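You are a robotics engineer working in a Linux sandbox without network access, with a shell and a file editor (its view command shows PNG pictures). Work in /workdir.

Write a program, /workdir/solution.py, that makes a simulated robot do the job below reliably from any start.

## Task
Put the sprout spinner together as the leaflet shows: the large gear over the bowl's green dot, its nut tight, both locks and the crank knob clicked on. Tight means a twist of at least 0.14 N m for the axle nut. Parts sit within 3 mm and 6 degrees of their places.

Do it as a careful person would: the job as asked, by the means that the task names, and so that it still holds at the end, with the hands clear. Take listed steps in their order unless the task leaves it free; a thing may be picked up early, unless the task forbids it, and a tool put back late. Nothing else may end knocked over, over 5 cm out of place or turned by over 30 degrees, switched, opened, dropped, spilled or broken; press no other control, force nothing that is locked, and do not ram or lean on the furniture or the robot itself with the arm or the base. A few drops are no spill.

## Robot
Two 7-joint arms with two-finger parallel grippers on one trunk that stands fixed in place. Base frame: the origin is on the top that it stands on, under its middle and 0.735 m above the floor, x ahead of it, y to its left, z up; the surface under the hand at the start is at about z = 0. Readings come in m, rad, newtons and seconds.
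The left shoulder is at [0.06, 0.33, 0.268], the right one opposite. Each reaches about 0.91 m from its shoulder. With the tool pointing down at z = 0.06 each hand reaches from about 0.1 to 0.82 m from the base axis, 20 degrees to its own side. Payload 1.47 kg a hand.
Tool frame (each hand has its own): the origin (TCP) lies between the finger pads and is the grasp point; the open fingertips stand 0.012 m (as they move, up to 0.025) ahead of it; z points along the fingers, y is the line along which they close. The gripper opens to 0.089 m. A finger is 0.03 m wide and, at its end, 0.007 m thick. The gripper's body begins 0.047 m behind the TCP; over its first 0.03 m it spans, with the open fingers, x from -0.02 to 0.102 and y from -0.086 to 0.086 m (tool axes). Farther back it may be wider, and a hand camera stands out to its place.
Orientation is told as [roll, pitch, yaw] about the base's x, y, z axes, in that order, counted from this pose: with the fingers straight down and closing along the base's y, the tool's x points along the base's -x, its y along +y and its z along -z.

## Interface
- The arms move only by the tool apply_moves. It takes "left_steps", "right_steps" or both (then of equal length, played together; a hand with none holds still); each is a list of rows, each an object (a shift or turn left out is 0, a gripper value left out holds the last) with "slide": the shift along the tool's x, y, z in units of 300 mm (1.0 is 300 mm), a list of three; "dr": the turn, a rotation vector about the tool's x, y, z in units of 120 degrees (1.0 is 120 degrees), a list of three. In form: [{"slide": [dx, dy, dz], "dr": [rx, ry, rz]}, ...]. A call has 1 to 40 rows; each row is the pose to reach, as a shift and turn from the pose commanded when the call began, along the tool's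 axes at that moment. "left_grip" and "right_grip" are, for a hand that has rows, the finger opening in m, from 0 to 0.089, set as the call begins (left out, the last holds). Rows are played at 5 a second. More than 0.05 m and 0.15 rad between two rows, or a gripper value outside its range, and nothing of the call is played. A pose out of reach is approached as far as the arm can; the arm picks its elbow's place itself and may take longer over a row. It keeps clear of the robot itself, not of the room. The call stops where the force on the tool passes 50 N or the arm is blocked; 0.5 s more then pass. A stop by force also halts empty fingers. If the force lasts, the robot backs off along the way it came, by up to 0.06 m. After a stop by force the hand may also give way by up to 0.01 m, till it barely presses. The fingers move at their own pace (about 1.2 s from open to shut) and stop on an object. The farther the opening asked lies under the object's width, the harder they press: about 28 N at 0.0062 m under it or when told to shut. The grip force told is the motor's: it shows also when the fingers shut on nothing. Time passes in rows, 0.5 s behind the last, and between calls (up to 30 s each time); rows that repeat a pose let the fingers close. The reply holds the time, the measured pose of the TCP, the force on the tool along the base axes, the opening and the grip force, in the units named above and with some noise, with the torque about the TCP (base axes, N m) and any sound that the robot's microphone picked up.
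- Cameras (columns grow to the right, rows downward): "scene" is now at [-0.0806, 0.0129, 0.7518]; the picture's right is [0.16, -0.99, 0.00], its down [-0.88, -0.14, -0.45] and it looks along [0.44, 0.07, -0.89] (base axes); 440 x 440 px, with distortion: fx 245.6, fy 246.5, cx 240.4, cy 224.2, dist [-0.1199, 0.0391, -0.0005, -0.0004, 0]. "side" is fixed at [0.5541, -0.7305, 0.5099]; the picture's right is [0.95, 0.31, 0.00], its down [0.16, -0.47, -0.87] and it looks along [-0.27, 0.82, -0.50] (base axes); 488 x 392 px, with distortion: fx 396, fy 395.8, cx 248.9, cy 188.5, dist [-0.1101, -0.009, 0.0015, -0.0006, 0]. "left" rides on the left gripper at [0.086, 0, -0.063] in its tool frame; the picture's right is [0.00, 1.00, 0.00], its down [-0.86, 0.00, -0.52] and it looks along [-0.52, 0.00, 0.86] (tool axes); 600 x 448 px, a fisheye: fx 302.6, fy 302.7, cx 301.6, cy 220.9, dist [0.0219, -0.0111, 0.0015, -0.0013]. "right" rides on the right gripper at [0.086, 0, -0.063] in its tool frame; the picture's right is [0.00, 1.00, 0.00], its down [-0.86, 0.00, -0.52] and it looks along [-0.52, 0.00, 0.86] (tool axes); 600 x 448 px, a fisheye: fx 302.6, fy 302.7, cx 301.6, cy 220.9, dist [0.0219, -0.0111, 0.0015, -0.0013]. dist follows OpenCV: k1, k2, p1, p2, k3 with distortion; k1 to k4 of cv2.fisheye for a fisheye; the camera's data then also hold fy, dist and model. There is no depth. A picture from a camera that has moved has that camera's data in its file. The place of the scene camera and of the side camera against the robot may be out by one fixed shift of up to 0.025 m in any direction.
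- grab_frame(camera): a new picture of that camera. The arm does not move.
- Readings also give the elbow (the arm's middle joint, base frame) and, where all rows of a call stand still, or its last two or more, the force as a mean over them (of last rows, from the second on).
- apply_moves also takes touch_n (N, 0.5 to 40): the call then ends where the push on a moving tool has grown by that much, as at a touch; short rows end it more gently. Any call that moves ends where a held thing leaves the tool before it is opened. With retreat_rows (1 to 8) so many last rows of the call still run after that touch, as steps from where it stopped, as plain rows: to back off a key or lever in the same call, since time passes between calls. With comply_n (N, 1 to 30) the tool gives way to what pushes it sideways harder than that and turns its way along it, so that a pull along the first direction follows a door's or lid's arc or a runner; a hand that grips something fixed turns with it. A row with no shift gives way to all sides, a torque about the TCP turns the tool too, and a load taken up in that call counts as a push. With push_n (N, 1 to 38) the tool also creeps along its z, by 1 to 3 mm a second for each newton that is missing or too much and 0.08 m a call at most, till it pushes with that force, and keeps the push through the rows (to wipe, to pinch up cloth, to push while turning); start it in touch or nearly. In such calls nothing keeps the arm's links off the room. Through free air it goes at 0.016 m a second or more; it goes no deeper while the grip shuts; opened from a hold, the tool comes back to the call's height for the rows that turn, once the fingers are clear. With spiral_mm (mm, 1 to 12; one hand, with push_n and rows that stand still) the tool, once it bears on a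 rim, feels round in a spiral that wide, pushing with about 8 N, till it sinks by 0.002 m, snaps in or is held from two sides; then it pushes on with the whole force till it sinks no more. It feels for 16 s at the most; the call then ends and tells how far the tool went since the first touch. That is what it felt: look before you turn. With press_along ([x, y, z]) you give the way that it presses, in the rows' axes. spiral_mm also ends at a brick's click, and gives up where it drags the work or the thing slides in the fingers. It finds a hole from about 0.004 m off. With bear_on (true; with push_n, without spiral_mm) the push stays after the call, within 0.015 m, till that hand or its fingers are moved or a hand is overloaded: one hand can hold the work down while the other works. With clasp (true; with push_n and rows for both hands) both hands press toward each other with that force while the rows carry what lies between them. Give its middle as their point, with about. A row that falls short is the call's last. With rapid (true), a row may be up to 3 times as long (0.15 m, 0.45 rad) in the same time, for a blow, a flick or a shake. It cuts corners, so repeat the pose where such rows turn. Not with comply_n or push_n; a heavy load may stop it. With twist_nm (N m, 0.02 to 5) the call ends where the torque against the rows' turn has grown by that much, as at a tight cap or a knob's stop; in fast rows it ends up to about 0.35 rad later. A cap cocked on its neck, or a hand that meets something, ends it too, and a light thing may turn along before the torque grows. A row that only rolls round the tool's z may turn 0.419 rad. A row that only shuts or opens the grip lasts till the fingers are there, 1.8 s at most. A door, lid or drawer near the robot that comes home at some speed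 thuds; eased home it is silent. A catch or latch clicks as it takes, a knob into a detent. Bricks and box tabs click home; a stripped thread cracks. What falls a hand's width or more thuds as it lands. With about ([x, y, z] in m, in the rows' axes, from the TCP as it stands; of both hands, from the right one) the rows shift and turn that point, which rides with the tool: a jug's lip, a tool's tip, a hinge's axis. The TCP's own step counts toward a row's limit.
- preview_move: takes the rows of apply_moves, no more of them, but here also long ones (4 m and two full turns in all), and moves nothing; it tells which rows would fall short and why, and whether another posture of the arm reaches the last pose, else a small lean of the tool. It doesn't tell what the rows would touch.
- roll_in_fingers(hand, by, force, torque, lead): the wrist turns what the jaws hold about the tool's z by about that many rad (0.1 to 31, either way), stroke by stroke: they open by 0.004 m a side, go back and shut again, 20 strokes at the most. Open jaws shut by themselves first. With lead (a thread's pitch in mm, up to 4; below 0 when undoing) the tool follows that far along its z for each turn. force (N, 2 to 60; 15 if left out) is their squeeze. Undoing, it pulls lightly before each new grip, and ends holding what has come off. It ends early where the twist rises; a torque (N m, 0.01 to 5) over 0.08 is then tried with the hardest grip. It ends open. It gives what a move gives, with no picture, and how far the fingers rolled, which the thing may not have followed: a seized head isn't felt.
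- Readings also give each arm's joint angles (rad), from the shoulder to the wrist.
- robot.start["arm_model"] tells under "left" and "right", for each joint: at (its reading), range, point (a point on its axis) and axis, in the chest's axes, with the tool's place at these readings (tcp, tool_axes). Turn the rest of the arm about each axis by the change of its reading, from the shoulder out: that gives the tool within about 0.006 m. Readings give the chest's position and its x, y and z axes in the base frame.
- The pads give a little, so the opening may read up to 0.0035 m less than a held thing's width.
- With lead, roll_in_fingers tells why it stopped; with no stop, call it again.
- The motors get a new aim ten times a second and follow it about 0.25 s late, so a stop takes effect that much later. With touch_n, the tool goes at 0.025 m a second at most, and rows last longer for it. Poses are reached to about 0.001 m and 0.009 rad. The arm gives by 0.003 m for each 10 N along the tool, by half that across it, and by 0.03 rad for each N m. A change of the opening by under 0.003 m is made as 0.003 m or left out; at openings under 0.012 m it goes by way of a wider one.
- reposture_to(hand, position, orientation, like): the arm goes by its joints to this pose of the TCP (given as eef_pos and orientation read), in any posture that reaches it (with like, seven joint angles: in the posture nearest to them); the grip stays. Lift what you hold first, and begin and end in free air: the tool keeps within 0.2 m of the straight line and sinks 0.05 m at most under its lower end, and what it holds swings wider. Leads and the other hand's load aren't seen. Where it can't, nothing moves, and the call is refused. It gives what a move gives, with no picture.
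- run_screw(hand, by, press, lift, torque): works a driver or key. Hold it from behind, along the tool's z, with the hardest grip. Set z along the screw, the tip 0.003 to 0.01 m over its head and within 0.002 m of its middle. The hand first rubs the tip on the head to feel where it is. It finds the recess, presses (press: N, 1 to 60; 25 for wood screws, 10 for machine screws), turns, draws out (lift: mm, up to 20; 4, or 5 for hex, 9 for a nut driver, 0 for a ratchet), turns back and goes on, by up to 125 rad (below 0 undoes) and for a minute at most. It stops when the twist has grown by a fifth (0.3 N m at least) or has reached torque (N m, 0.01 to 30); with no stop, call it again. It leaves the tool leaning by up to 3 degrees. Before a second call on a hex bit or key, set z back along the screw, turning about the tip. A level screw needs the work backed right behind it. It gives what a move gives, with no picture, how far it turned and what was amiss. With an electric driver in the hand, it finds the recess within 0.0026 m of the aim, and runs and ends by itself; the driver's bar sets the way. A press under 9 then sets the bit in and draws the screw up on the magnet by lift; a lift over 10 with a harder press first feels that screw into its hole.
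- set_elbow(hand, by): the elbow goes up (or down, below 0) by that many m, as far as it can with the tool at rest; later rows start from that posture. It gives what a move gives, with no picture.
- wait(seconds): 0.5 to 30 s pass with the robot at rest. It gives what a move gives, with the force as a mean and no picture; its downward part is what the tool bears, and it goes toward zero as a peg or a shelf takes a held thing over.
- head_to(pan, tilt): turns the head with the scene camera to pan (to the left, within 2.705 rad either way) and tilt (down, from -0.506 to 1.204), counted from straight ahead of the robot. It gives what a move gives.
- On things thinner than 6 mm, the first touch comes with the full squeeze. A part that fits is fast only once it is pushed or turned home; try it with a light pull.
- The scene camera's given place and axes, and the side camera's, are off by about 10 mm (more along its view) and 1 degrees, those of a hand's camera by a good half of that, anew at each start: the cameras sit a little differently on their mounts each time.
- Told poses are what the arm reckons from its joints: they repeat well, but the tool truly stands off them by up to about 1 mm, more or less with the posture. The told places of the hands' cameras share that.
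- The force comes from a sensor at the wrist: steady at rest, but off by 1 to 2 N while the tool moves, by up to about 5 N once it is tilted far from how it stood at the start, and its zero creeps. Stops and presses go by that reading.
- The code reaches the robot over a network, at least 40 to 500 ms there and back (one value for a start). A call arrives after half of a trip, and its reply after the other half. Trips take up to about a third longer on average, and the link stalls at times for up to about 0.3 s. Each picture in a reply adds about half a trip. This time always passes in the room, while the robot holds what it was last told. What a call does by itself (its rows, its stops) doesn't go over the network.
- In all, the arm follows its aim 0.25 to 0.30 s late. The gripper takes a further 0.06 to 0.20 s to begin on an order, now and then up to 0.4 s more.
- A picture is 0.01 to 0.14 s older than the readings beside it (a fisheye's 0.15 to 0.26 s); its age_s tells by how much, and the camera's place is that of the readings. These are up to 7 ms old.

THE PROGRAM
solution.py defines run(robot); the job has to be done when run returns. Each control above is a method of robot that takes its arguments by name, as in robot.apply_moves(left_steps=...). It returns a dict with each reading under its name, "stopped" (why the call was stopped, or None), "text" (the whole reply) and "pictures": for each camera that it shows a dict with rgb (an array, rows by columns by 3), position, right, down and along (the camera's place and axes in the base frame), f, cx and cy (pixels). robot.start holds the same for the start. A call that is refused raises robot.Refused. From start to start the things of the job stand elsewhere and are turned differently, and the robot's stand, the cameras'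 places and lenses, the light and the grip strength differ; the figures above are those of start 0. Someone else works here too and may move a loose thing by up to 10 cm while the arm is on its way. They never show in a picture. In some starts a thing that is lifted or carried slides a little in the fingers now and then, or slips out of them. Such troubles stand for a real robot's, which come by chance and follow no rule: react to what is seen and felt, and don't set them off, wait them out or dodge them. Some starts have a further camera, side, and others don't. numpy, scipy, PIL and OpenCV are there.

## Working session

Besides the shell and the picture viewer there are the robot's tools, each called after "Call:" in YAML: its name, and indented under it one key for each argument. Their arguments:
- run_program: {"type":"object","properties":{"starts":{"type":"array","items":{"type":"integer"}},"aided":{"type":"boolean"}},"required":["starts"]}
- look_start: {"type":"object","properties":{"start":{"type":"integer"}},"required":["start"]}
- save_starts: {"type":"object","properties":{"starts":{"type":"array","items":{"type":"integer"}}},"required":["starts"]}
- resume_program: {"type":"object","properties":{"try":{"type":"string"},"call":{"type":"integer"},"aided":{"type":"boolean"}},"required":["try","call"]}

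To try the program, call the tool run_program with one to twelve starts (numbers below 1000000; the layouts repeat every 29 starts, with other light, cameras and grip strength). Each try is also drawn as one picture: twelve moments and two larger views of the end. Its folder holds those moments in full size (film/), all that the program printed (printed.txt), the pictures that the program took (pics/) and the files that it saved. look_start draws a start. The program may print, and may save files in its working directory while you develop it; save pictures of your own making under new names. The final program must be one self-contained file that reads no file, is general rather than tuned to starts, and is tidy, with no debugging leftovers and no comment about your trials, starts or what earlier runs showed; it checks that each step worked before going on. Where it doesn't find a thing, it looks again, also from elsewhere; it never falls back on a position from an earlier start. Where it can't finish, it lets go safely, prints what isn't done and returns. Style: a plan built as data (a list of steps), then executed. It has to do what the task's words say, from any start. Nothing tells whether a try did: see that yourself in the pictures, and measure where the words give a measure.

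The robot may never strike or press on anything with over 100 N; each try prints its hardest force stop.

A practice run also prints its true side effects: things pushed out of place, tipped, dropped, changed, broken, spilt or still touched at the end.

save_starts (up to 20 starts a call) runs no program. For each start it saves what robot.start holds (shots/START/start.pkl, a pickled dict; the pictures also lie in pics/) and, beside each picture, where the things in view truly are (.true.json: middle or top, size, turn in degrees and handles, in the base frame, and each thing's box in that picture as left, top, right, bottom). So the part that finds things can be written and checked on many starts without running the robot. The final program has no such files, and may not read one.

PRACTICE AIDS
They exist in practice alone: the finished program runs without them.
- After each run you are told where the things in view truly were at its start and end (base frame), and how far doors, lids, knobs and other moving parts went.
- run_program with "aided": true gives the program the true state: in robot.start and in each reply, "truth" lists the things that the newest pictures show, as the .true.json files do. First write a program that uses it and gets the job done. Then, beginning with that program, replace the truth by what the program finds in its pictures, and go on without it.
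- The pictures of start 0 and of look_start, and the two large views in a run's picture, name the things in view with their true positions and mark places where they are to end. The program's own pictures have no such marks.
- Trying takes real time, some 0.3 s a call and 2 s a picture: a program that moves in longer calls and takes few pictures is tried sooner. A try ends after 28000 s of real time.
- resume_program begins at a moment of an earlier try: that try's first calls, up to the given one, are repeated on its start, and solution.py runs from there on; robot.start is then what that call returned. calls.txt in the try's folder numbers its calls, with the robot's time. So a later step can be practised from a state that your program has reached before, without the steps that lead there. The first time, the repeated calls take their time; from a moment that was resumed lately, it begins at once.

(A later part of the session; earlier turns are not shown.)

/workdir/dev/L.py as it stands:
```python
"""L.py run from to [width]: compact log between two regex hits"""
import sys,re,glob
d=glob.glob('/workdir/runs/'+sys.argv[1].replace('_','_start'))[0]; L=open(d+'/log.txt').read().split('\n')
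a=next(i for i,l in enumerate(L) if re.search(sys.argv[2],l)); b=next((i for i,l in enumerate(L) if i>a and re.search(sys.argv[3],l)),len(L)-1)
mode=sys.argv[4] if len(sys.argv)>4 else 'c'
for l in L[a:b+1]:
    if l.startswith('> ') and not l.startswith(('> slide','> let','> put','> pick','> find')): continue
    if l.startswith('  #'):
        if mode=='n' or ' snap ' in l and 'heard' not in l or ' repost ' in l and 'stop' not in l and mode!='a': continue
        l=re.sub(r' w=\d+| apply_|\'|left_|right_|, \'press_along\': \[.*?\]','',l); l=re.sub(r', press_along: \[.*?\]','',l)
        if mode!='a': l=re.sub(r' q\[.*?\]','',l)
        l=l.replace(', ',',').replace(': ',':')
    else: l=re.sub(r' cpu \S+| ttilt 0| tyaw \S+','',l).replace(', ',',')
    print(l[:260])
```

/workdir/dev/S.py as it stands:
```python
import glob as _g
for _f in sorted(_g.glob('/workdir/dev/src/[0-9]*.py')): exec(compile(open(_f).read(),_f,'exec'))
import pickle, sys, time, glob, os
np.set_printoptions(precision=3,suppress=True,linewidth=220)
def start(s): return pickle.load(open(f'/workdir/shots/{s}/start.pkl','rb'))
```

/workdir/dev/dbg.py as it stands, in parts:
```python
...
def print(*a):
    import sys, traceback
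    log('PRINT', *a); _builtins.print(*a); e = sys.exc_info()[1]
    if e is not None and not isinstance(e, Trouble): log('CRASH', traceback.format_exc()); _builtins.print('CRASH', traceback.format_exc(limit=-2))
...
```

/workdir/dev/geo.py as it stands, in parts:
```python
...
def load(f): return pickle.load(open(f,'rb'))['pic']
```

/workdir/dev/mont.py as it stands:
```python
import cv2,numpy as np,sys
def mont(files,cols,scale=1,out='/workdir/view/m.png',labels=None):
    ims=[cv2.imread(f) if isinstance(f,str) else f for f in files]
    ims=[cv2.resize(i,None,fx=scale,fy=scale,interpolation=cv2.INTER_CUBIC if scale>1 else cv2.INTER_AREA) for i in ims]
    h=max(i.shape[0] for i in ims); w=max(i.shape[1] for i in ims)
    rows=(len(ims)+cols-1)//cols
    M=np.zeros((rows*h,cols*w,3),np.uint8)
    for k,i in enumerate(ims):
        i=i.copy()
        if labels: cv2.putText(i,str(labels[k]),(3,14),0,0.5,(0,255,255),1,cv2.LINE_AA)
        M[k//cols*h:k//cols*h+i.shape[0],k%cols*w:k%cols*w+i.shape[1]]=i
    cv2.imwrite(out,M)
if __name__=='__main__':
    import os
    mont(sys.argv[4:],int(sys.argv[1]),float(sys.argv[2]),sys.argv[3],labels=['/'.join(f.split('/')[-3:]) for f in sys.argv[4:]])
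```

```bash
cd /workdir; cat dev/E.py | head -80; cat > dev/t80.py <<'EOF'
import pickle,glob,sys,numpy as np
np.set_printoptions(precision=2,suppress=True,linewidth=200)
def calls(d):
    f=open(d+'/calls.pkl','rb'); out=[]
    while True:
        try: out.append(pickle.load(f))
        except EOFError: return out
for d in sorted(glob.glob('/workdir/runs/02[0-9]_*')):
    try: C=calls(d)
    except Exception: continue
    last=None; prev=None
    for n,name,k,r in C:
        if isinstance(r,str):
            if name=='reposture_to':
                h=k['hand']; o='left' if h=='right' else 'right'
                key=(tuple(np.round(last[h+'_joint angles'],2)))
                print(d[14:],n,h[0],'' if key==prev else f"from {np.array(last[h+'_joint angles'])} p{np.array(last[h+'_eef_pos'])} other p{np.array(last[o+'_eef_pos'])}\n     ",'to',np.array(k['like']),np.array(k['position']), '' if 'no way' in r else r[:50])
                prev=key
        elif name!='grab_frame': last=r
EOF
python dev/t80.py
```

```text
"""Replay of runs made with dbg.py."""
from D import *
import re as _re
BY={k.name:k for k in PARTS}
TN={'bowl': 'spinner bowl', 'basket': 'spinner basket', 'drive disc': 'drive disc', 'lid': 'spinner lid', 'small gear': 'small gear','large gear': 'large gear', 'lock': 'lid lock', 'nut': 'axle nut', 'knob': 'black crank knob'}
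class Try:
    def __init__(s,name):
        d=s.dir=glob.glob('/workdir/runs/'+name.replace('_','_start'))[0]; s.name=name
        s.st=pickle.load(open(d+'/start.pkl' if os.path.exists(d+'/start.pkl') else f'/workdir/shots/{name.split("_")[1]}/start.pkl','rb'))
        s.w=w=Workspace(FakeRobot(s.st)); s.arms={a.name:a for a in w.arms}; s.log=open(d+'/log.txt').read(); s.cache={}
        s.calls=[(int(n),c,t.strip()) for n,c,t in _re.findall(r'#(\d+) snap (\w+) ?(.*)',s.log)]
        for h,a in s.arms.items(): View(s.st['pictures'][h],a.camera,w.start_balls).learn_cast(WORK_STRIP)
        for h,m in _re.findall(r'> calibrate (?:bowl )?(\w+)(?:(?!> calibrate).)*?< calibrate cpu \S+ (\[.*?\])',s.log,_re.S): s.arms[h].camera.mount=twist(np.array(eval(m))/1000)
        o=_re.findall(r'< calibrate_cameras cpu \S+ (\[.*?\])',s.log)
        if o: w.arms[0].camera.offset=np.array(eval(o[-1]))/1000; w.arms[1].camera.offset=-w.arms[0].camera.offset
        s.survey=s.views('photograph_table')[:5]
        for v in s.survey: v.learn_cast(WORK_STRIP)
        w.overview=s.survey
    def view(s,k):
        if k not in s.cache:
            x=pickle.load(open(f'{s.dir}/v{k:04d}.pkl','rb')); s.w.link.reading=x['read']; a=s.arms[x['cam']]; v=View(x['pic'],a.camera,s.w.robot_balls())
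            v.truth,v.tag,v.cam,v.k,v.tool,v.state=x['truth'],x['tag'],x['cam'],k,a.tool,x.get('state'); s.cache[k]=v
        return s.cache[k]
    def views(s,tag,cam=None): return [s.view(k) for k,c,t in s.calls if t.startswith(tag) and cam in (None,c)]
    def restore(s,v):
        """Puts the workspace into the state that it had when the view was taken."""
        st=v.state; w=s.w; w.parts=[Thing(BY[k],T) for k,T in st['parts']]; w.mounted=[w.parts[i] for i in st['mounted']]
        w.boards=[Thing(Kind('board','board',(rod(0,10,.5,core=c),)),T) for c,T in st['boards']]
        w.link.reading=pickle.load(open(f'{s.dir}/v{v.k:04d}.pkl','rb'))['read']
        for t,f in zip(w.parts,st.get('fallen',[])): t.fallen=f
        for a,(i,h) in zip(w.arms,st['loads']): a.load,a.hold=(w.parts[i] if i is not None else None),h
        return w
def true_of(v,kind,near=np.zeros(3)):
    c=[t for t in v.truth or [] if t['name']==TN[kind.name]]; return min(c,key=lambda t:length(t['centre']-near)) if c else None
def true_pose(v,kind,near=np.zeros(3)):
    t=true_of(v,kind,near); return pose(turn(Z,t['yaw']*DEG),[*t['centre'][:2],t['foot_top_z'][0]])
def cmap(v,name): return cv2.cvtColor(np.uint8(255*v.colour(name)*(.5+.5*v.seen)),cv2.COLOR_GRAY2BGR)
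class _U(pickle.Unpickler):
    def persistent_load(s,i): return FakeRobot(None) if i=='robot' else next(k for k in (*PARTS,POLE,FLANGE) if k.name==i)
    def find_class(s,m,n): return globals()[n] if n in ('Workspace','Link','Arm','Chain','Camera','Thing','Kind','Solid','Room','View') else super().find_class(m,n)
def load_step(name,i):
    w=_U(open(glob.glob('/workdir/runs/'+name.replace('_','_start'))[0]+f'/step{i}.pkl','rb')).load()
    w.failures=0; w.room.rough=False; w.room.field=(ndimage.distance_transform_edt(w.room.heights[...,None]<=np.arange(0,TALLEST+.2,CELL))-.5)*CELL
    return w
def calls(name):
    f=open(glob.glob('/workdir/runs/'+name.replace('_','_start'))[0]+'/calls.pkl','rb'); o={}
    while True:
        try: x=pickle.load(f); o[x[0]]=x[1:]
        except EOFError: return o
020_start3 124 r from [ 0.7   0.26 -0.04  1.43  0.01  1.46  2.87] p[0.49 0.01 0.33] other p[0.38 0.28 0.13]
      to [ 1.45 -0.27  0.    2.99 -0.49  1.16  2.87] [ 0.16 -0.25  0.06] 
023_start10 307 r from [-0.81 -0.79  0.02  2.8  -0.16  1.44  2.6 ] p[ 0.15 -0.48  0.18] other p[0.48 0.33 0.36]
      to [ 0.66 -0.18  0.    2.39  0.32  1.38 -2.61] [ 0.25 -0.09  0.18] 
023_start16 367 r from [-0.76 -0.01  0.04  2.95 -0.86 -0.45  0.29] p[ 0.41 -0.46  0.08] other p[0.26 0.02 0.18]
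      to [-0.32 -0.58  0.    2.94  0.62  0.21 -0.77] [ 0.41 -0.46  0.18] 
023_start16 368 r  to [-0.05 -0.25  0.    2.51 -0.66  0.97 -1.2 ] [ 0.42 -0.45  0.18] 
023_start16 369 r  to [-0.32 -0.58  0.    2.94  0.62  0.21 -0.77] [ 0.41 -0.46  0.18] 
023_start16 370 r  to [-0.32 -0.58  0.    2.94  0.62  0.21 -0.77] [ 0.41 -0.46  0.18] 
023_start16 373 r from [-0.86 -0.23  0.11  2.59 -2.16 -0.46  1.67] p[ 0.41 -0.46  0.17] other p[0.47 0.22 0.36]
      to [-0.26 -0.38  0.05  2.37 -1.08  0.53  1.2 ] [ 0.54 -0.48  0.36] 
023_start16 374 r  to [-0.13 -0.25  0.05  2.7  -0.84  0.28  1.11] [ 0.48 -0.36  0.15] 
023_start16 375 r  to [-0.26 -0.38  0.05  2.37 -1.08  0.53  1.2 ] [ 0.54 -0.48  0.36] 
023_start16 376 r  to [-0.13 -0.25  0.05  2.7  -0.84  0.28  1.11] [ 0.48 -0.36  0.15] 
023_start16 378 r from [-0.89 -0.24  0.15  2.56 -2.22 -0.48  1.76] p[ 0.41 -0.46  0.18] other p[0.47 0.22 0.36]
      to [-0.26 -0.14  0.    2.76 -1.23  0.4  -1.21] [ 0.41 -0.45  0.08] 
023_start16 379 r  to [-0.48 -0.05  0.07  2.45 -1.4   0.25  0.52] [ 0.52 -0.52  0.17] 
023_start16 380 r  to [-0.62 -0.43  0.07  2.47 -1.11  0.45  1.76] [ 0.46 -0.61  0.34] 
023_start16 381 r  to [-0.4  -0.16  0.    2.79 -1.49  0.2  -1.31] [ 0.41 -0.45  0.08] 
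023_start16 383 r from [-0.91 -0.26  0.18  2.53 -2.27 -0.51  1.83] p[ 0.41 -0.46  0.19] other p[0.47 0.22 0.36]
      to [-0.2  -0.39  0.09  2.77 -0.8   0.2   1.32] [ 0.48 -0.36  0.19] 
023_start16 384 r  to [-0.28 -0.4   0.09  2.34 -1.13  0.5   1.31] [ 0.55 -0.47  0.39] 
023_start16 385 r  to [-0.2  -0.39  0.09  2.77 -0.8   0.2   1.32] [ 0.48 -0.36  0.19] 
023_start16 386 r  to [-0.31 -0.4   0.09  2.34 -1.13  0.5   1.48] [ 0.55 -0.49  0.39] 
023_start16 388 r from [-0.93 -0.28  0.21  2.51 -2.31 -0.55  1.89] p[ 0.41 -0.46  0.2 ] other p[0.47 0.22 0.36]
      to [-0.57  0.03  0.1   2.28 -1.27  0.35  0.78] [ 0.55 -0.59  0.21] 
023_start16 389 r  to [-0.64 -0.24  0.1   2.28 -1.15  0.38  1.44] [ 0.52 -0.63  0.36] 
023_start16 390 r  to [-0.5  -0.1   0.1   2.48 -1.51  0.16  0.53] [ 0.53 -0.49  0.19] 
023_start16 391 r  to [-0.65 -0.4   0.1   2.33 -1.15  0.49  1.51] [ 0.48 -0.63  0.41] 
023_start16 393 r from [-0.95 -0.29  0.23  2.48 -2.34 -0.57  1.93] p[ 0.41 -0.46  0.21] other p[0.47 0.22 0.36]
      to [-0.3  -0.41  0.11  2.32 -1.17  0.47  1.39] [ 0.56 -0.47  0.42] 
023_start16 394 r  to [-0.3  -0.41  0.11  2.32 -1.17  0.47  1.39] [ 0.56 -0.47  0.42] 
023_start16 395 r  to [-0.33 -0.41  0.11  2.32 -1.17  0.47  1.56] [ 0.55 -0.48  0.42] 
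023_start16 396 r  to [-0.22 -0.4   0.11  2.75 -0.84  0.17  1.38] [ 0.49 -0.36  0.21] 
023_start16 398 r from [-0.97 -0.31  0.25  2.46 -2.37 -0.6   1.98] p[ 0.41 -0.46  0.22] other p[0.47 0.22 0.36]
      to [-0.4  -0.16  0.    2.79 -1.49  0.2  -1.31] [ 0.41 -0.45  0.08] 
023_start16 399 r  to [-0.59  0.01  0.12  2.25 -1.3   0.32  0.83] [ 0.56 -0.59  0.23] 
023_start16 400 r  to [-0.4  -0.16  0.    2.79 -1.49  0.2  -1.31] [ 0.41 -0.45  0.08] 
023_start16 401 r  to [-0.09 -0.01  0.    2.58 -0.86  0.73 -0.96] [ 0.42 -0.45  0.08] 
023_start16 403 r from [-0.99 -0.32  0.27  2.43 -2.39 -0.63  2.01] p[ 0.41 -0.46  0.23] other p[0.47 0.22 0.36]
      to [-0.67 -0.42  0.13  2.29 -1.19  0.44  1.6 ] [ 0.49 -0.62  0.44] 
023_start16 404 r  to [-0.59  0.01  0.13  2.24 -1.31  0.31  0.85] [ 0.57 -0.59  0.24] 
023_start16 405 r  to [-0.67 -0.42  0.13  2.29 -1.19  0.44  1.6 ] [ 0.49 -0.62  0.44] 
023_start16 406 r  to [-0.53 -0.09  0.13  2.39 -1.48  0.18  0.65] [ 0.56 -0.51  0.22] 
023_start5 320 r from [-0.26 -0.98 -0.    2.67  0.15  1.44 -2.07] p[ 0.28 -0.35  0.27] other p[0.42 0.12 0.36]
      to [-0.5  -1.9   0.03  2.49 -0.61  2.25 -1.66] [-0.06 -0.42  0.37] 
024_start13 422 r from [-0.38 -0.43 -0.    2.67  0.65  1.47  0.4 ] p[ 0.3  -0.27  0.19] other p[0.36 0.33 0.55]
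      to [-0.44 -0.58  0.    3.09  1.3   1.77  0.61] [ 0.26 -0.15  0.25] 
024_start18 339 r from [-0.31 -0.19 -0.02  3.03  1.36  1.63  0.29] p[ 0.27 -0.14  0.19] other p[0.42 0.12 0.36]
      to [-0.36 -0.57  0.    3.08  1.37  1.71  0.61] [ 0.27 -0.14  0.25] 
024_start18 340 r  to [-0.36 -0.57  0.    3.08  1.37  1.71  0.61] [ 0.27 -0.14  0.25] 
024_start18 341 r  to [-0.36 -0.57  0.    3.08  1.37  1.71  0.61] [ 0.27 -0.14  0.25] 
024_start18 342 r  to [-0.36 -0.57  0.    3.08  1.37  1.71  0.61] [ 0.27 -0.14  0.25] 
024_start18 345 r from [-0.31 -0.25 -0.02  3.04  1.36  1.64  0.34] p[ 0.27 -0.14  0.2 ] other p[0.48 0.33 0.36]
      to [-0.36 -0.57  0.    3.08  1.37  1.71  0.61] [ 0.27 -0.14  0.25] 
024_start18 346 r  to [-0.35 -0.57  0.    3.08  1.37  1.71  0.61] [ 0.27 -0.14  0.25] 
024_start18 347 r  to [-0.35 -0.57  0.    3.08  1.37  1.71  0.61] [ 0.27 -0.14  0.25] 
024_start18 348 r  to [-0.35 -0.57  0.    3.08  1.37  1.71  0.61] [ 0.27 -0.14  0.25] 
024_start23 329 l from [ 0.96 -0.1   0.07  2.6   0.01  0.64  1.8 ] p[0.25 0.02 0.09] other p[ 0.48 -0.33  0.36]
      to [ 0.6   0.58  0.    1.96  1.23  1.8  -2.58] [ 0.25 -0.09  0.18] 
024_start23 330 l  to [ 0.6   0.58  0.    1.96  1.23  1.8  -2.58] [ 0.25 -0.09  0.18] 
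024_start23 331 l  to [ 0.6   0.58  0.    1.96  1.23  1.8  -2.58] [ 0.25 -0.09  0.18] 
024_start23 332 l  to [ 0.58  0.42  0.    2.23  1.42  1.65 -2.66] [ 0.25 -0.09  0.18] 
024_start5 300 r from [-0.47 -0.8   0.03  2.62 -0.19  1.78  2.71] p[ 0.16 -0.43  0.25] other p[0.47 0.22 0.36]
      to [ 0.11 -0.61  0.    2.55  0.34  1.76 -2.6 ] [ 0.21 -0.23  0.25] 
024_start5 301 r  to [ 0.03 -0.62  0.    2.77  0.41  1.52 -2.56] [ 0.21 -0.23  0.18] 
024_start5 302 r  to [ 0.22 -0.46  0.    2.65  0.28  1.55 -2.77] [ 0.21 -0.23  0.18] 
024_start5 303 r  to [ 0.03 -0.62  0.    2.77  0.41  1.52 -2.56] [ 0.21 -0.23  0.18] 
024_start6 566 r from [-0.03 -1.24  0.01  2.71 -0.34  1.25  0.71] p[ 0.3  -0.4   0.34] other p[0.31 0.02 0.18]
      to [ 0.91 -0.56  0.    3.02 -0.26  1.18  2.82] [ 0.17 -0.27  0.08] 
024_start8 279 r from [-0.94 -0.67  0.01  2.76 -0.17  1.57  2.69] p[ 0.11 -0.47  0.18] other p[0.35 0.25 0.55]
      to [ 0.07 -0.3   0.    2.53  0.37  1.48 -2.65] [ 0.28 -0.23  0.18] 
024_start8 280 r  to [ 0.07 -0.3   0.    2.53  0.37  1.48 -2.65] [ 0.28 -0.23  0.18] 
024_start8 281 r  to [ 0.15 -0.24  0.    2.46  0.29  1.52 -2.76] [ 0.28 -0.23  0.18] 
024_start8 282 r  to [ 0.07 -0.3   0.    2.53  0.37  1.48 -2.65] [ 0.28 -0.23  0.18] 
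```

```bash
cd /workdir; cat > dev/t81.py <<'EOF'
import pickle,glob,sys,numpy as np
np.set_printoptions(precision=2,suppress=True,linewidth=200)
def calls(d):
    f=open(d+'/calls.pkl','rb'); out=[]
    while True:
        try: out.append(pickle.load(f))
        except EOFError: return out
R=[]
for d in sorted(glob.glob('/workdir/runs/02[0-9]_*')):
    try: C=calls(d)
    except Exception: continue
    last=None
    for n,name,k,r in C:
        if name=='reposture_to' and last:
            h=k['hand']; ok=not isinstance(r,str)
            R.append((d[14:],n,h[0],ok,np.array(last[h+'_joint angles']),np.array(k['like']),np.array(r[h+'_joint angles']) if ok else None,np.array(k['position']),last[h+'_finger_gap'],(r['time']-last['time']) if ok else 0, ok and r['stopped']))
        if not isinstance(r,str) and name!='grab_frame': last=r
print(len(R))
pickle.dump(R,open('/tmp/R.pkl','wb'))
print('largest q7 swings')
for x in sorted(R,key=lambda x:-abs(x[4][6]-x[5][6]))[:28]: print(x[:4],round(abs(x[4][6]-x[5][6]),2),x[4],x[5],x[6] if x[3] and abs(x[6]-x[5]).max()>.2 else '',round(x[8],3),round(x[9],1))
print('largest q4')
for x in sorted([x for x in R if x[3]],key=lambda x:-x[5][3])[:14]: print(x[:4],x[5],x[6],x[7])
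print('differs')
for x in sorted([x for x in R if x[3] and not x[10]],key=lambda x:-abs(x[6]-x[5]).max())[:10]: print(x[:4],x[4],x[5],x[6])
st=pickle.load(open('/workdir/shots/0/start.pkl','rb')); print(np.array(st['arm_model']['right']['range']).T)
EOF
python dev/t81.py
```

```text
6920
largest q7 swings
('020_start3', 123, 'r', True) 5.75 [-0.16  0.26  0.02  1.42 -0.01  1.46 -2.88] [0.67 0.26 0.   1.43 0.   1.46 2.87]  0.089 7.5
('022_start12', 199, 'l', True) 5.71 [ 1.17 -0.07  0.1   2.14 -0.07  0.8  -2.88] [1.25 0.19 0.   1.74 0.   1.21 2.83]  0.03 7.2
('024_start5', 302, 'r', False) 5.48 [-0.47 -0.8   0.03  2.62 -0.19  1.78  2.71] [ 0.22 -0.46  0.    2.65  0.28  1.55 -2.77]  0.074 0
('024_start8', 281, 'r', False) 5.45 [-0.94 -0.67  0.01  2.76 -0.17  1.57  2.69] [ 0.15 -0.24  0.    2.46  0.29  1.52 -2.76]  0.074 0
('021_start1', 74, 'l', True) 5.38 [ 0.01 -0.2  -0.01  1.87  0.    1.46 -2.68] [ 1.03 -0.32  0.    2.73 -0.09  0.85  2.69]  0.029 6.9
('023_start17', 53, 'l', True) 5.35 [ 0.03 -0.19 -0.02  1.87 -0.01  1.47 -2.67] [ 1.01 -0.26  0.    2.67 -0.09  0.85  2.68]  0.03 6.8
('024_start8', 279, 'r', False) 5.34 [-0.94 -0.67  0.01  2.76 -0.17  1.57  2.69] [ 0.07 -0.3   0.    2.53  0.37  1.48 -2.65]  0.074 0
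('024_start8', 280, 'r', False) 5.34 [-0.94 -0.67  0.01  2.76 -0.17  1.57  2.69] [ 0.07 -0.3   0.    2.53  0.37  1.48 -2.65]  0.074 0
('024_start8', 282, 'r', False) 5.34 [-0.94 -0.67  0.01  2.76 -0.17  1.57  2.69] [ 0.07 -0.3   0.    2.53  0.37  1.48 -2.65]  0.074 0
('024_start14', 223, 'l', True) 5.32 [ 0.04 -0.3  -0.02  1.37 -0.01  2.08 -2.65] [ 0.9   0.45  0.    1.35 -0.12  1.57  2.67]  0.03 7.0
('022_start1', 50, 'l', True) 5.31 [ 0.02 -0.19 -0.02  1.87 -0.    1.47 -2.68] [ 1.03 -0.33  0.    2.73 -0.09  0.85  2.63]  0.029 6.8
('024_start5', 300, 'r', False) 5.31 [-0.47 -0.8   0.03  2.62 -0.19  1.78  2.71] [ 0.11 -0.61  0.    2.55  0.34  1.76 -2.6 ]  0.074 0
('022_start3', 167, 'r', True) 5.3 [-1.16 -0.45  0.    2.48  0.16  0.87  2.59] [-1.   -0.4   0.    2.45 -0.12  0.85 -2.71]  0.03 7.0
('024_start14', 60, 'l', True) 5.27 [ 0.03 -0.3  -0.02  1.37 -0.01  2.08 -2.61] [ 1.05 -0.1   0.    2.51 -0.09  0.84  2.65]  0.029 7.1
('024_start5', 301, 'r', False) 5.26 [-0.47 -0.8   0.03  2.62 -0.19  1.78  2.71] [ 0.03 -0.62  0.    2.77  0.41  1.52 -2.56]  0.074 0
('024_start5', 303, 'r', False) 5.26 [-0.47 -0.8   0.03  2.62 -0.19  1.78  2.71] [ 0.03 -0.62  0.    2.77  0.41  1.52 -2.56]  0.074 0
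('023_start10', 307, 'r', False) 5.21 [-0.81 -0.79  0.02  2.8  -0.16  1.44  2.6 ] [ 0.66 -0.18  0.    2.39  0.32  1.38 -2.61]  0.074 0
('024_start2', 351, 'l', True) 5.16 [ 0.02 -0.2  -0.02  1.87 -0.    1.46 -2.63] [1.19 0.02 0.   1.72 0.   1.4  2.53] [ 0.79  0.02  0.4   1.73 -0.01  1.4   2.53] 0.037 6.7
('020_start17', 41, 'l', True) 5.11 [ 0.82  0.2  -0.06  2.02  0.14  0.66  2.76] [ 0.79  0.55  0.    1.73  0.    0.86 -2.35]  0.089 6.5
('024_start22', 271, 'l', True) 5.07 [ 0.04 -0.31 -0.03  1.37 -0.01  2.08 -2.38] [ 0.89  0.21  0.    2.13 -0.16  1.03  2.69]  0.031 6.5
('024_start9', 26, 'r', True) 5.07 [ 0.39 -0.47 -0.01  2.16  0.2   1.95 -2.74] [-0.05 -0.92  0.    2.41 -0.29  1.93  2.33]  0.089 7.0
('024_start22', 403, 'r', True) 4.98 [-0.51 -0.04 -0.06  2.36 -0.81  1.26  2.32] [-1.08 -0.44  0.    2.88 -0.19  0.45 -2.66]  0.089 6.4
('024_start6', 464, 'r', True) 4.96 [ 0.38 -0.47 -0.02  2.16  0.19  1.96 -2.75] [-0.17 -0.91  0.    2.42 -0.32  1.89  2.21]  0.089 6.7
('022_start12', 208, 'l', True) 4.96 [ 1.24  0.39  0.01  1.98 -0.01  0.77  2.83] [ 1.02 -0.03  0.    2.53  0.01  0.65 -2.13]  0.018 6.4
('022_start3', 176, 'r', True) 4.95 [-0.93 -0.09 -0.1   2.67 -0.29  0.33 -2.55] [-0.57  0.07  0.    2.49 -1.12  0.93  2.4 ]  0.088 6.7
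('023_start10', 421, 'r', True) 4.91 [-0.51 -0.19 -0.01  1.87 -0.    1.47 -2.19] [ 0.38 -0.17  0.    2.37 -0.    0.94  2.72]  0.031 7.1
('024_start13', 320, 'r', True) 4.89 [-0.8  -0.62  0.01  2.39  0.01  1.37  2.37] [-0.79 -0.62  0.    2.38 -0.    1.38 -2.52]  0.088 6.2
('022_start12', 14, 'l', True) 4.84 [-0.27 -0.31  0.01  1.38 -0.    2.07  2.74] [ 0.09 -0.58  0.    2.61  0.    1.12 -2.1 ]  0.089 13.2
largest q4
('023_start10', 433, 'r', True) [ 0.9   0.14  0.    3.11 -1.69  2.45 -0.61] [ 0.86  0.15  0.04  3.1  -1.68  2.46 -0.61] [ 0.34 -0.33  0.34]
('023_start10', 447, 'r', True) [ 1.61  0.1   0.26  3.09 -1.69  2.68 -0.48] [ 1.61  0.09  0.28  3.09 -1.68  2.67 -0.49] [ 0.18 -0.11  0.39]
('020_start0', 62, 'l', True) [-0.99 -0.71  0.    3.08  0.1   0.96  0.34] [-0.99 -0.72  0.    3.08  0.1   0.96  0.34] [0.17 0.47 0.08]
('020_start0', 63, 'l', True) [-0.99 -0.71  0.    3.08  0.1   0.96  0.34] [-0.99 -0.71  0.    3.08  0.1   0.96  0.34] [0.17 0.47 0.08]
('020_start0', 104, 'r', True) [ 0.12 -0.74  0.    3.08  0.11  0.98 -2.74] [ 0.13 -0.73 -0.01  3.08  0.1   0.98 -2.73] [ 0.23 -0.29  0.08]
('020_start0', 105, 'r', True) [ 0.12 -0.74  0.    3.08  0.11  0.98 -2.74] [ 0.13 -0.73 -0.01  3.07  0.1   0.98 -2.73] [ 0.23 -0.29  0.08]
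('020_start17', 119, 'r', True) [-0.56 -0.73  0.    3.08  0.04  1.06  0.11] [-0.55 -0.73 -0.01  3.08  0.03  1.06  0.12] [ 0.19 -0.4   0.08]
('020_start17', 120, 'r', True) [-0.56 -0.73  0.    3.08  0.04  1.06  0.11] [-0.55 -0.73 -0.01  3.08  0.03  1.06  0.12] [ 0.19 -0.4   0.08]
('020_start16', 99, 'r', True) [-0.12 -0.76  0.    3.07 -0.04  1.1  -0.1 ] [-0.12 -0.76  0.    3.07 -0.04  1.1  -0.1 ] [ 0.21 -0.35  0.08]
('020_start16', 100, 'r', True) [-0.12 -0.76  0.    3.07 -0.04  1.1  -0.1 ] [-0.12 -0.75  0.    3.07 -0.04  1.09 -0.1 ] [ 0.21 -0.35  0.08]
('023_start16', 358, 'r', True) [-0.85 -0.18  0.    3.07 -1.11 -0.45  0.24] [-0.81 -0.19 -0.04  3.08 -1.08 -0.45  0.21] [ 0.37 -0.44  0.09]
('020_start23', 120, 'r', True) [-0.32 -0.85  0.    3.07 -0.09  1.19 -0.28] [-0.32 -0.86 -0.01  3.07 -0.1   1.19 -0.27] [ 0.19 -0.39  0.1 ]
('020_start23', 121, 'r', True) [-0.32 -0.85  0.    3.07 -0.09  1.19 -0.28] [-0.32 -0.86 -0.01  3.07 -0.1   1.19 -0.27] [ 0.19 -0.39  0.1 ]
('020_start4', 114, 'r', True) [-1.21 -0.82  0.    3.06  0.12  1.07  0.47] [-1.19 -0.81 -0.02  3.06  0.1   1.07  0.49] [ 0.14 -0.48  0.1 ]
differs
('024_start2', 351, 'l', True) [ 0.02 -0.2  -0.02  1.87 -0.    1.46 -2.63] [1.19 0.02 0.   1.72 0.   1.4  2.53] [ 0.79  0.02  0.4   1.73 -0.01  1.4   2.53]
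('024_start16', 163, 'r', True) [ 0.83 -0.2  -0.01  2.05  0.    1.29 -0.13] [ 0.01 -0.03  0.    2.4   1.05  1.69  0.68] [ 0.37 -0.03 -0.35  2.4   1.05  1.68  0.68]
('023_start10', 21, 'l', True) [ 0.76  0.04  0.3   2.04 -0.01  1.07 -0.56] [ 1.06  0.04  0.    2.04 -0.    1.07 -2.1 ] [ 0.72  0.04  0.35  2.04 -0.01  1.07 -2.09]
('024_start5', 187, 'r', True) [-0.23 -0.19 -0.02  1.87 -0.    1.46 -2.73] [ 1.    0.04  0.    2.15  0.32  1.41 -2.62] [ 0.68  0.04  0.32  2.15  0.31  1.41 -2.61]
('023_start10', 19, 'l', True) [ 0.81  0.04  0.26  2.04 -0.01  1.07  0.98] [ 1.06  0.04  0.    2.04 -0.    1.07 -0.57] [ 0.76  0.04  0.3   2.04 -0.01  1.07 -0.56]
('024_start5', 227, 'r', True) [-0.79 -0.03 -0.27  2.63 -0.51  0.37 -1.99] [-1.1   0.04  0.    2.43  0.    0.68 -1.78] [-0.8   0.04 -0.3   2.43  0.02  0.67 -1.8 ]
('024_start8', 56, 'l', True) [ 0.46 -0.15  0.06  1.88 -0.04  1.47  0.57] [ 1.05  0.01  0.    2.39 -0.08  0.86  2.69] [ 0.76  0.01  0.29  2.39 -0.09  0.86  2.68]
('023_start2', 118, 'r', True) [0.58 0.01 0.29 2.21 0.33 0.85 1.71] [0.87 0.03 0.   2.22 0.35 0.82 1.69] [0.59 0.03 0.29 2.23 0.33 0.81 1.71]
('023_start2', 117, 'r', True) [ 0.27 -0.2  -0.01  1.87  0.    1.46  2.34] [0.87 0.01 0.   2.2  0.34 0.86 1.71] [0.58 0.01 0.29 2.21 0.33 0.85 1.71]
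('021_start0', 259, 'r', True) [ 0.71  0.12  0.04  1.85  0.47  1.45 -2.17] [ 1.26 -0.05  0.    2.39 -0.38  0.76 -1.62] [ 0.98 -0.05  0.28  2.38 -0.36  0.76 -1.62]
[[-3.05 -2.02 -3.05 -0.05 -3.05 -1.66 -3.05]
 [ 3.05  2.06  3.05  3.16  3.05  3.11  3.05]]
```

```bash
cd /workdir; python dev/L.py 024_5 "slipped out of the fingers" "does not go onto" n | grep -v "^   " | cut -c1-220 | head -60; grep -n "snap .* mount" runs/024_start5/log.txt | sed -n '/#3[0-9][0-9]/p' | head -30 | awk '{printf "%s %s; ", $2,$4}'; cat dev/D.py | head -40
```

```text
< travel TROUBLE the large gear slipped out of the fingers
< carry_to TROUBLE the large gear slipped out of the fingers
< put_down TROUBLE the large gear slipped out of the fingers
PRINT large gear onto the axle: the large gear slipped out of the fingers
> let_go right
< best_nearby q 0.09 large gear mid[409.5,-348.5,14.0] tilt 180.0 yaw 0.0 ERR[35.5,8.5,1.5] ttilt 177
< best_nearby q 0.66 large gear mid[372.5,-357.7,14.0] tilt 180.0 yaw 0.0 ERR[-1.5,-0.7,1.5] ttilt 177
< best_nearby q 0.40 knob mid[288.7,-295.5,9.5] tilt 90.0 yaw 25.1 ERR[-1.3,-0.5,-0.5] ttilt 90
< locate large gear mid[372.5,-357.7,14.0] tilt 180.0 yaw 0.0 ERR[-1.5,-0.7,1.5] ttilt 177
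< next_move TROUBLE no grip on the large gear leads to its seat
PRINT large gear onto the axle: no grip on the large gear leads to its seat
< best_nearby q 0.56 large gear mid[373.3,-357.7,14.0] tilt 180.0 yaw 90.0 ERR[-0.7,-0.7,1.5] ttilt 177
< best_nearby q 0.57 large gear mid[373.2,-356.9,11.5] tilt 176.9 yaw -136.6 ERR[-0.7,0.3,-1.0] ttilt 177
< best_nearby q 0.42 knob mid[288.8,-295.3,9.5] tilt 90.0 yaw 25.4 ERR[-1.2,-0.3,-0.5] ttilt 90
< locate large gear mid[373.2,-356.9,11.5] tilt 176.9 yaw -136.6 ERR[-0.7,0.3,-1.0] ttilt 177
< next_move TROUBLE no grip on the large gear leads to its seat
PRINT large gear onto the axle: no grip on the large gear leads to its seat
< chart_table 
< best_nearby q 0.52 large gear mid[373.1,-357.5,17.0] tilt 0.0 yaw -125.1 ERR[-0.9,-0.5,11.5] ttilt 177
< best_nearby q 0.56 large gear mid[373.5,-357.0,11.6] tilt 177.5 yaw -111.2 ERR[-0.4,0.2,-0.9] ttilt 177
< best_nearby q 0.32 knob mid[288.9,-295.4,9.5] tilt 90.0 yaw 26.6 ERR[-1.1,-0.4,-0.5] ttilt 90
< locate large gear mid[373.5,-357.0,11.6] tilt 177.5 yaw -111.2 ERR[-0.4,0.2,-0.9] ttilt 177
< next_move TROUBLE no grip on the large gear leads to its seat
PRINT large gear onto the axle: no grip on the large gear leads to its seat
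< best_nearby q 0.63 large gear mid[373.3,-356.7,17.0] tilt 0.0 yaw -176.4 ERR[-0.7,0.3,11.5] ttilt 177
< best_nearby q 0.58 large gear mid[373.6,-357.1,14.0] tilt 180.0 yaw 0.0 ERR[-0.4,-0.1,1.5] ttilt 177
< best_nearby q 0.42 knob mid[288.6,-296.2,9.5] tilt 90.0 yaw 24.5 ERR[-1.4,-1.2,-0.5] ttilt 90
< locate large gear mid[373.6,-357.1,14.0] tilt 180.0 yaw 0.0 ERR[-0.4,-0.1,1.5] ttilt 177
< next_move TROUBLE no grip on the large gear leads to its seat
PRINT large gear onto the axle: no grip on the large gear leads to its seat
< best_nearby q 0.61 large gear mid[373.5,-355.6,14.0] tilt 180.0 yaw 166.0 ERR[-0.5,1.4,1.5] ttilt 177
< best_nearby q 0.48 large gear mid[373.7,-356.0,17.0] tilt 0.0 yaw -138.1 ERR[-0.3,1.0,11.5] ttilt 177
< locate large gear mid[373.7,-356.0,17.0] tilt 0.0 yaw -138.1 ERR[-0.3,1.0,11.5] ttilt 177
< next_move left a-15 u12 d1.5 t15 SEAT
> pick_up large gear left
< pick_up q 0.31 seen 1.00 large gear mid[375.0,-355.6,66.7] tilt 0.7 yaw -138.2 ERR[1.0,1.4,61.2] ttilt 177
< check_hold q 0.25 seen 0.35 far 0.29 change [0.0,-0.0,0.0,0.0,-0.0,0.0] large gear mid[210.9,-227.2,142.1] tilt 0.1 yaw -167.9 ERR[0.9,0.8,11.6] ttilt 176
< check_spinner True q 0.74 seen 0.37 lid mid[259.2,-224.4,99.1] tilt 0.1 yaw -85.7 ERR[-0.8,-1.4,-0.9]
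> slide_on large gear left
< slide_on False short 7.3 off [1.4,1.5]
< check_hold q 0.24 seen 0.38 far 0.31 change [-0.8,-0.6,5.3,-8.2,10.3,0.1] large gear mid[211.8,-228.3,147.0] tilt 13.3 yaw -168.1 ERR[0.3,0.1,15.4] ttilt 172
< check_spinner True q 0.76 seen 0.37 lid mid[258.7,-224.9,99.7] tilt 0.1 yaw -85.5 ERR[-1.3,-1.9,-0.3]
> slide_on large gear left
< slide_on False short 33.7 off [-0.4,-0.0]
PRINT large gear onto the axle: the large gear does not go onto its seat
#361 left; #385 left; from S import *
from mont import mont
RUNS={int(d.split('start')[-1]):d for d in sorted(glob.glob('/workdir/runs/017_*')+glob.glob('/workdir/runs/020_*')+glob.glob('/workdir/runs/021_*')+glob.glob('/workdir/runs/022_*')) if os.path.exists(d+'/truth.pkl')}
class FakeRobot:
    Refused=Exception
    def __init__(s,st): s.start=st
class Run:
    def __init__(s,n):
        d=s.dir=RUNS[n] if isinstance(n,int) else '/workdir/runs/'+n; s.n=n; s.st=pickle.load(open(d+'/start.pkl','rb'))
        s.truth=pickle.load(open(d+'/truth.pkl','rb')) if os.path.exists(d+'/truth.pkl') else None
        s.w=w=Workspace(FakeRobot(s.st)); s.cams={a.name:a.camera for a in w.arms}; s.arms={a.name:a for a in w.arms}
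        s.first={k:View(p,s.cams.get(k) or Camera(),w.robot_balls()) for k,p in s.st['pictures'].items()}
        for v in s.first.values(): v.learn_cast(WORK_STRIP)
        s.raw={int(f[-8:-4]):pickle.load(open(f,'rb')) for f in sorted(glob.glob(d+'/v*.pkl'))}; s.cache={}
        s.survey=s.views('survey')
        for v in s.survey: v.learn_cast(WORK_STRIP)
    def view(s,k):
        if k not in s.cache:
            x=s.raw[k]; s.w.link.reading=x['read']; v=View(x['pic'],s.cams.get(x['cam']) or Camera(),s.w.robot_balls())
            v.truth,v.tag,v.cam,v.k,v.tool=x['truth'],x['tag'],x['cam'],k,s.arms[x['cam']].tool if x['cam'] in s.arms else None; s.cache[k]=v
        return s.cache[k]
    def views(s,tag,cam=None): return [s.view(k) for k,x in s.raw.items() if x['tag'].startswith(tag) and cam in (None,x['cam'])]
    def tags(s): return list(dict.fromkeys(x['tag'] for x in s.raw.values()))
    def true(s,name): return s.truth[name]
def bgr(v): return np.ascontiguousarray(v.rgb[:,:,::-1])
def show_room(r,k=2):
    im=cv2.applyColorMap(np.uint8(np.clip(r.heights/.35,0,1)*255),cv2.COLORMAP_VIRIDIS); im[r.table]=(120,160,200)
    return cv2.resize(im[::-1,::-1][:110],None,fx=k,fy=k,interpolation=cv2.INTER_NEAREST)
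def draw(v,kind,T,size=460,half=None,gam=.7,extra=None,edges=True):
    c=v.project(carry(T,kind.middle)); half=half or max(kind.extent*v.scale(carry(T,kind.middle))*1.25,20); k=size/2/half
    M=np.array([[k,0,size/2-k*c[0]],[0,k,size/2-k*c[1]]])
    im=cv2.warpAffine(v.rgb[:,:,::-1],M,(size,size),flags=cv2.INTER_CUBIC).astype(np.float32)
    im=np.ascontiguousarray((255*np.clip(im/max(np.percentile(im,99.5),1),0,1)**gam).astype(np.uint8))
    e=Edges(kind,T,v,2)
    if len(e.points) and edges:
        e.search(2)
        for p,m,o in zip(e.uv,e.match,e.outer):
            q=M@np.r_[p,1]; cv2.circle(im,tuple(int(x*16) for x in q),20,(0,255,0) if m>.3 else (255,0,255),-1,cv2.LINE_AA,4)
    for s in kind.metal*edges:
        for p in v.project(carry(T,s.rims[0].reshape(-1,3))):
```

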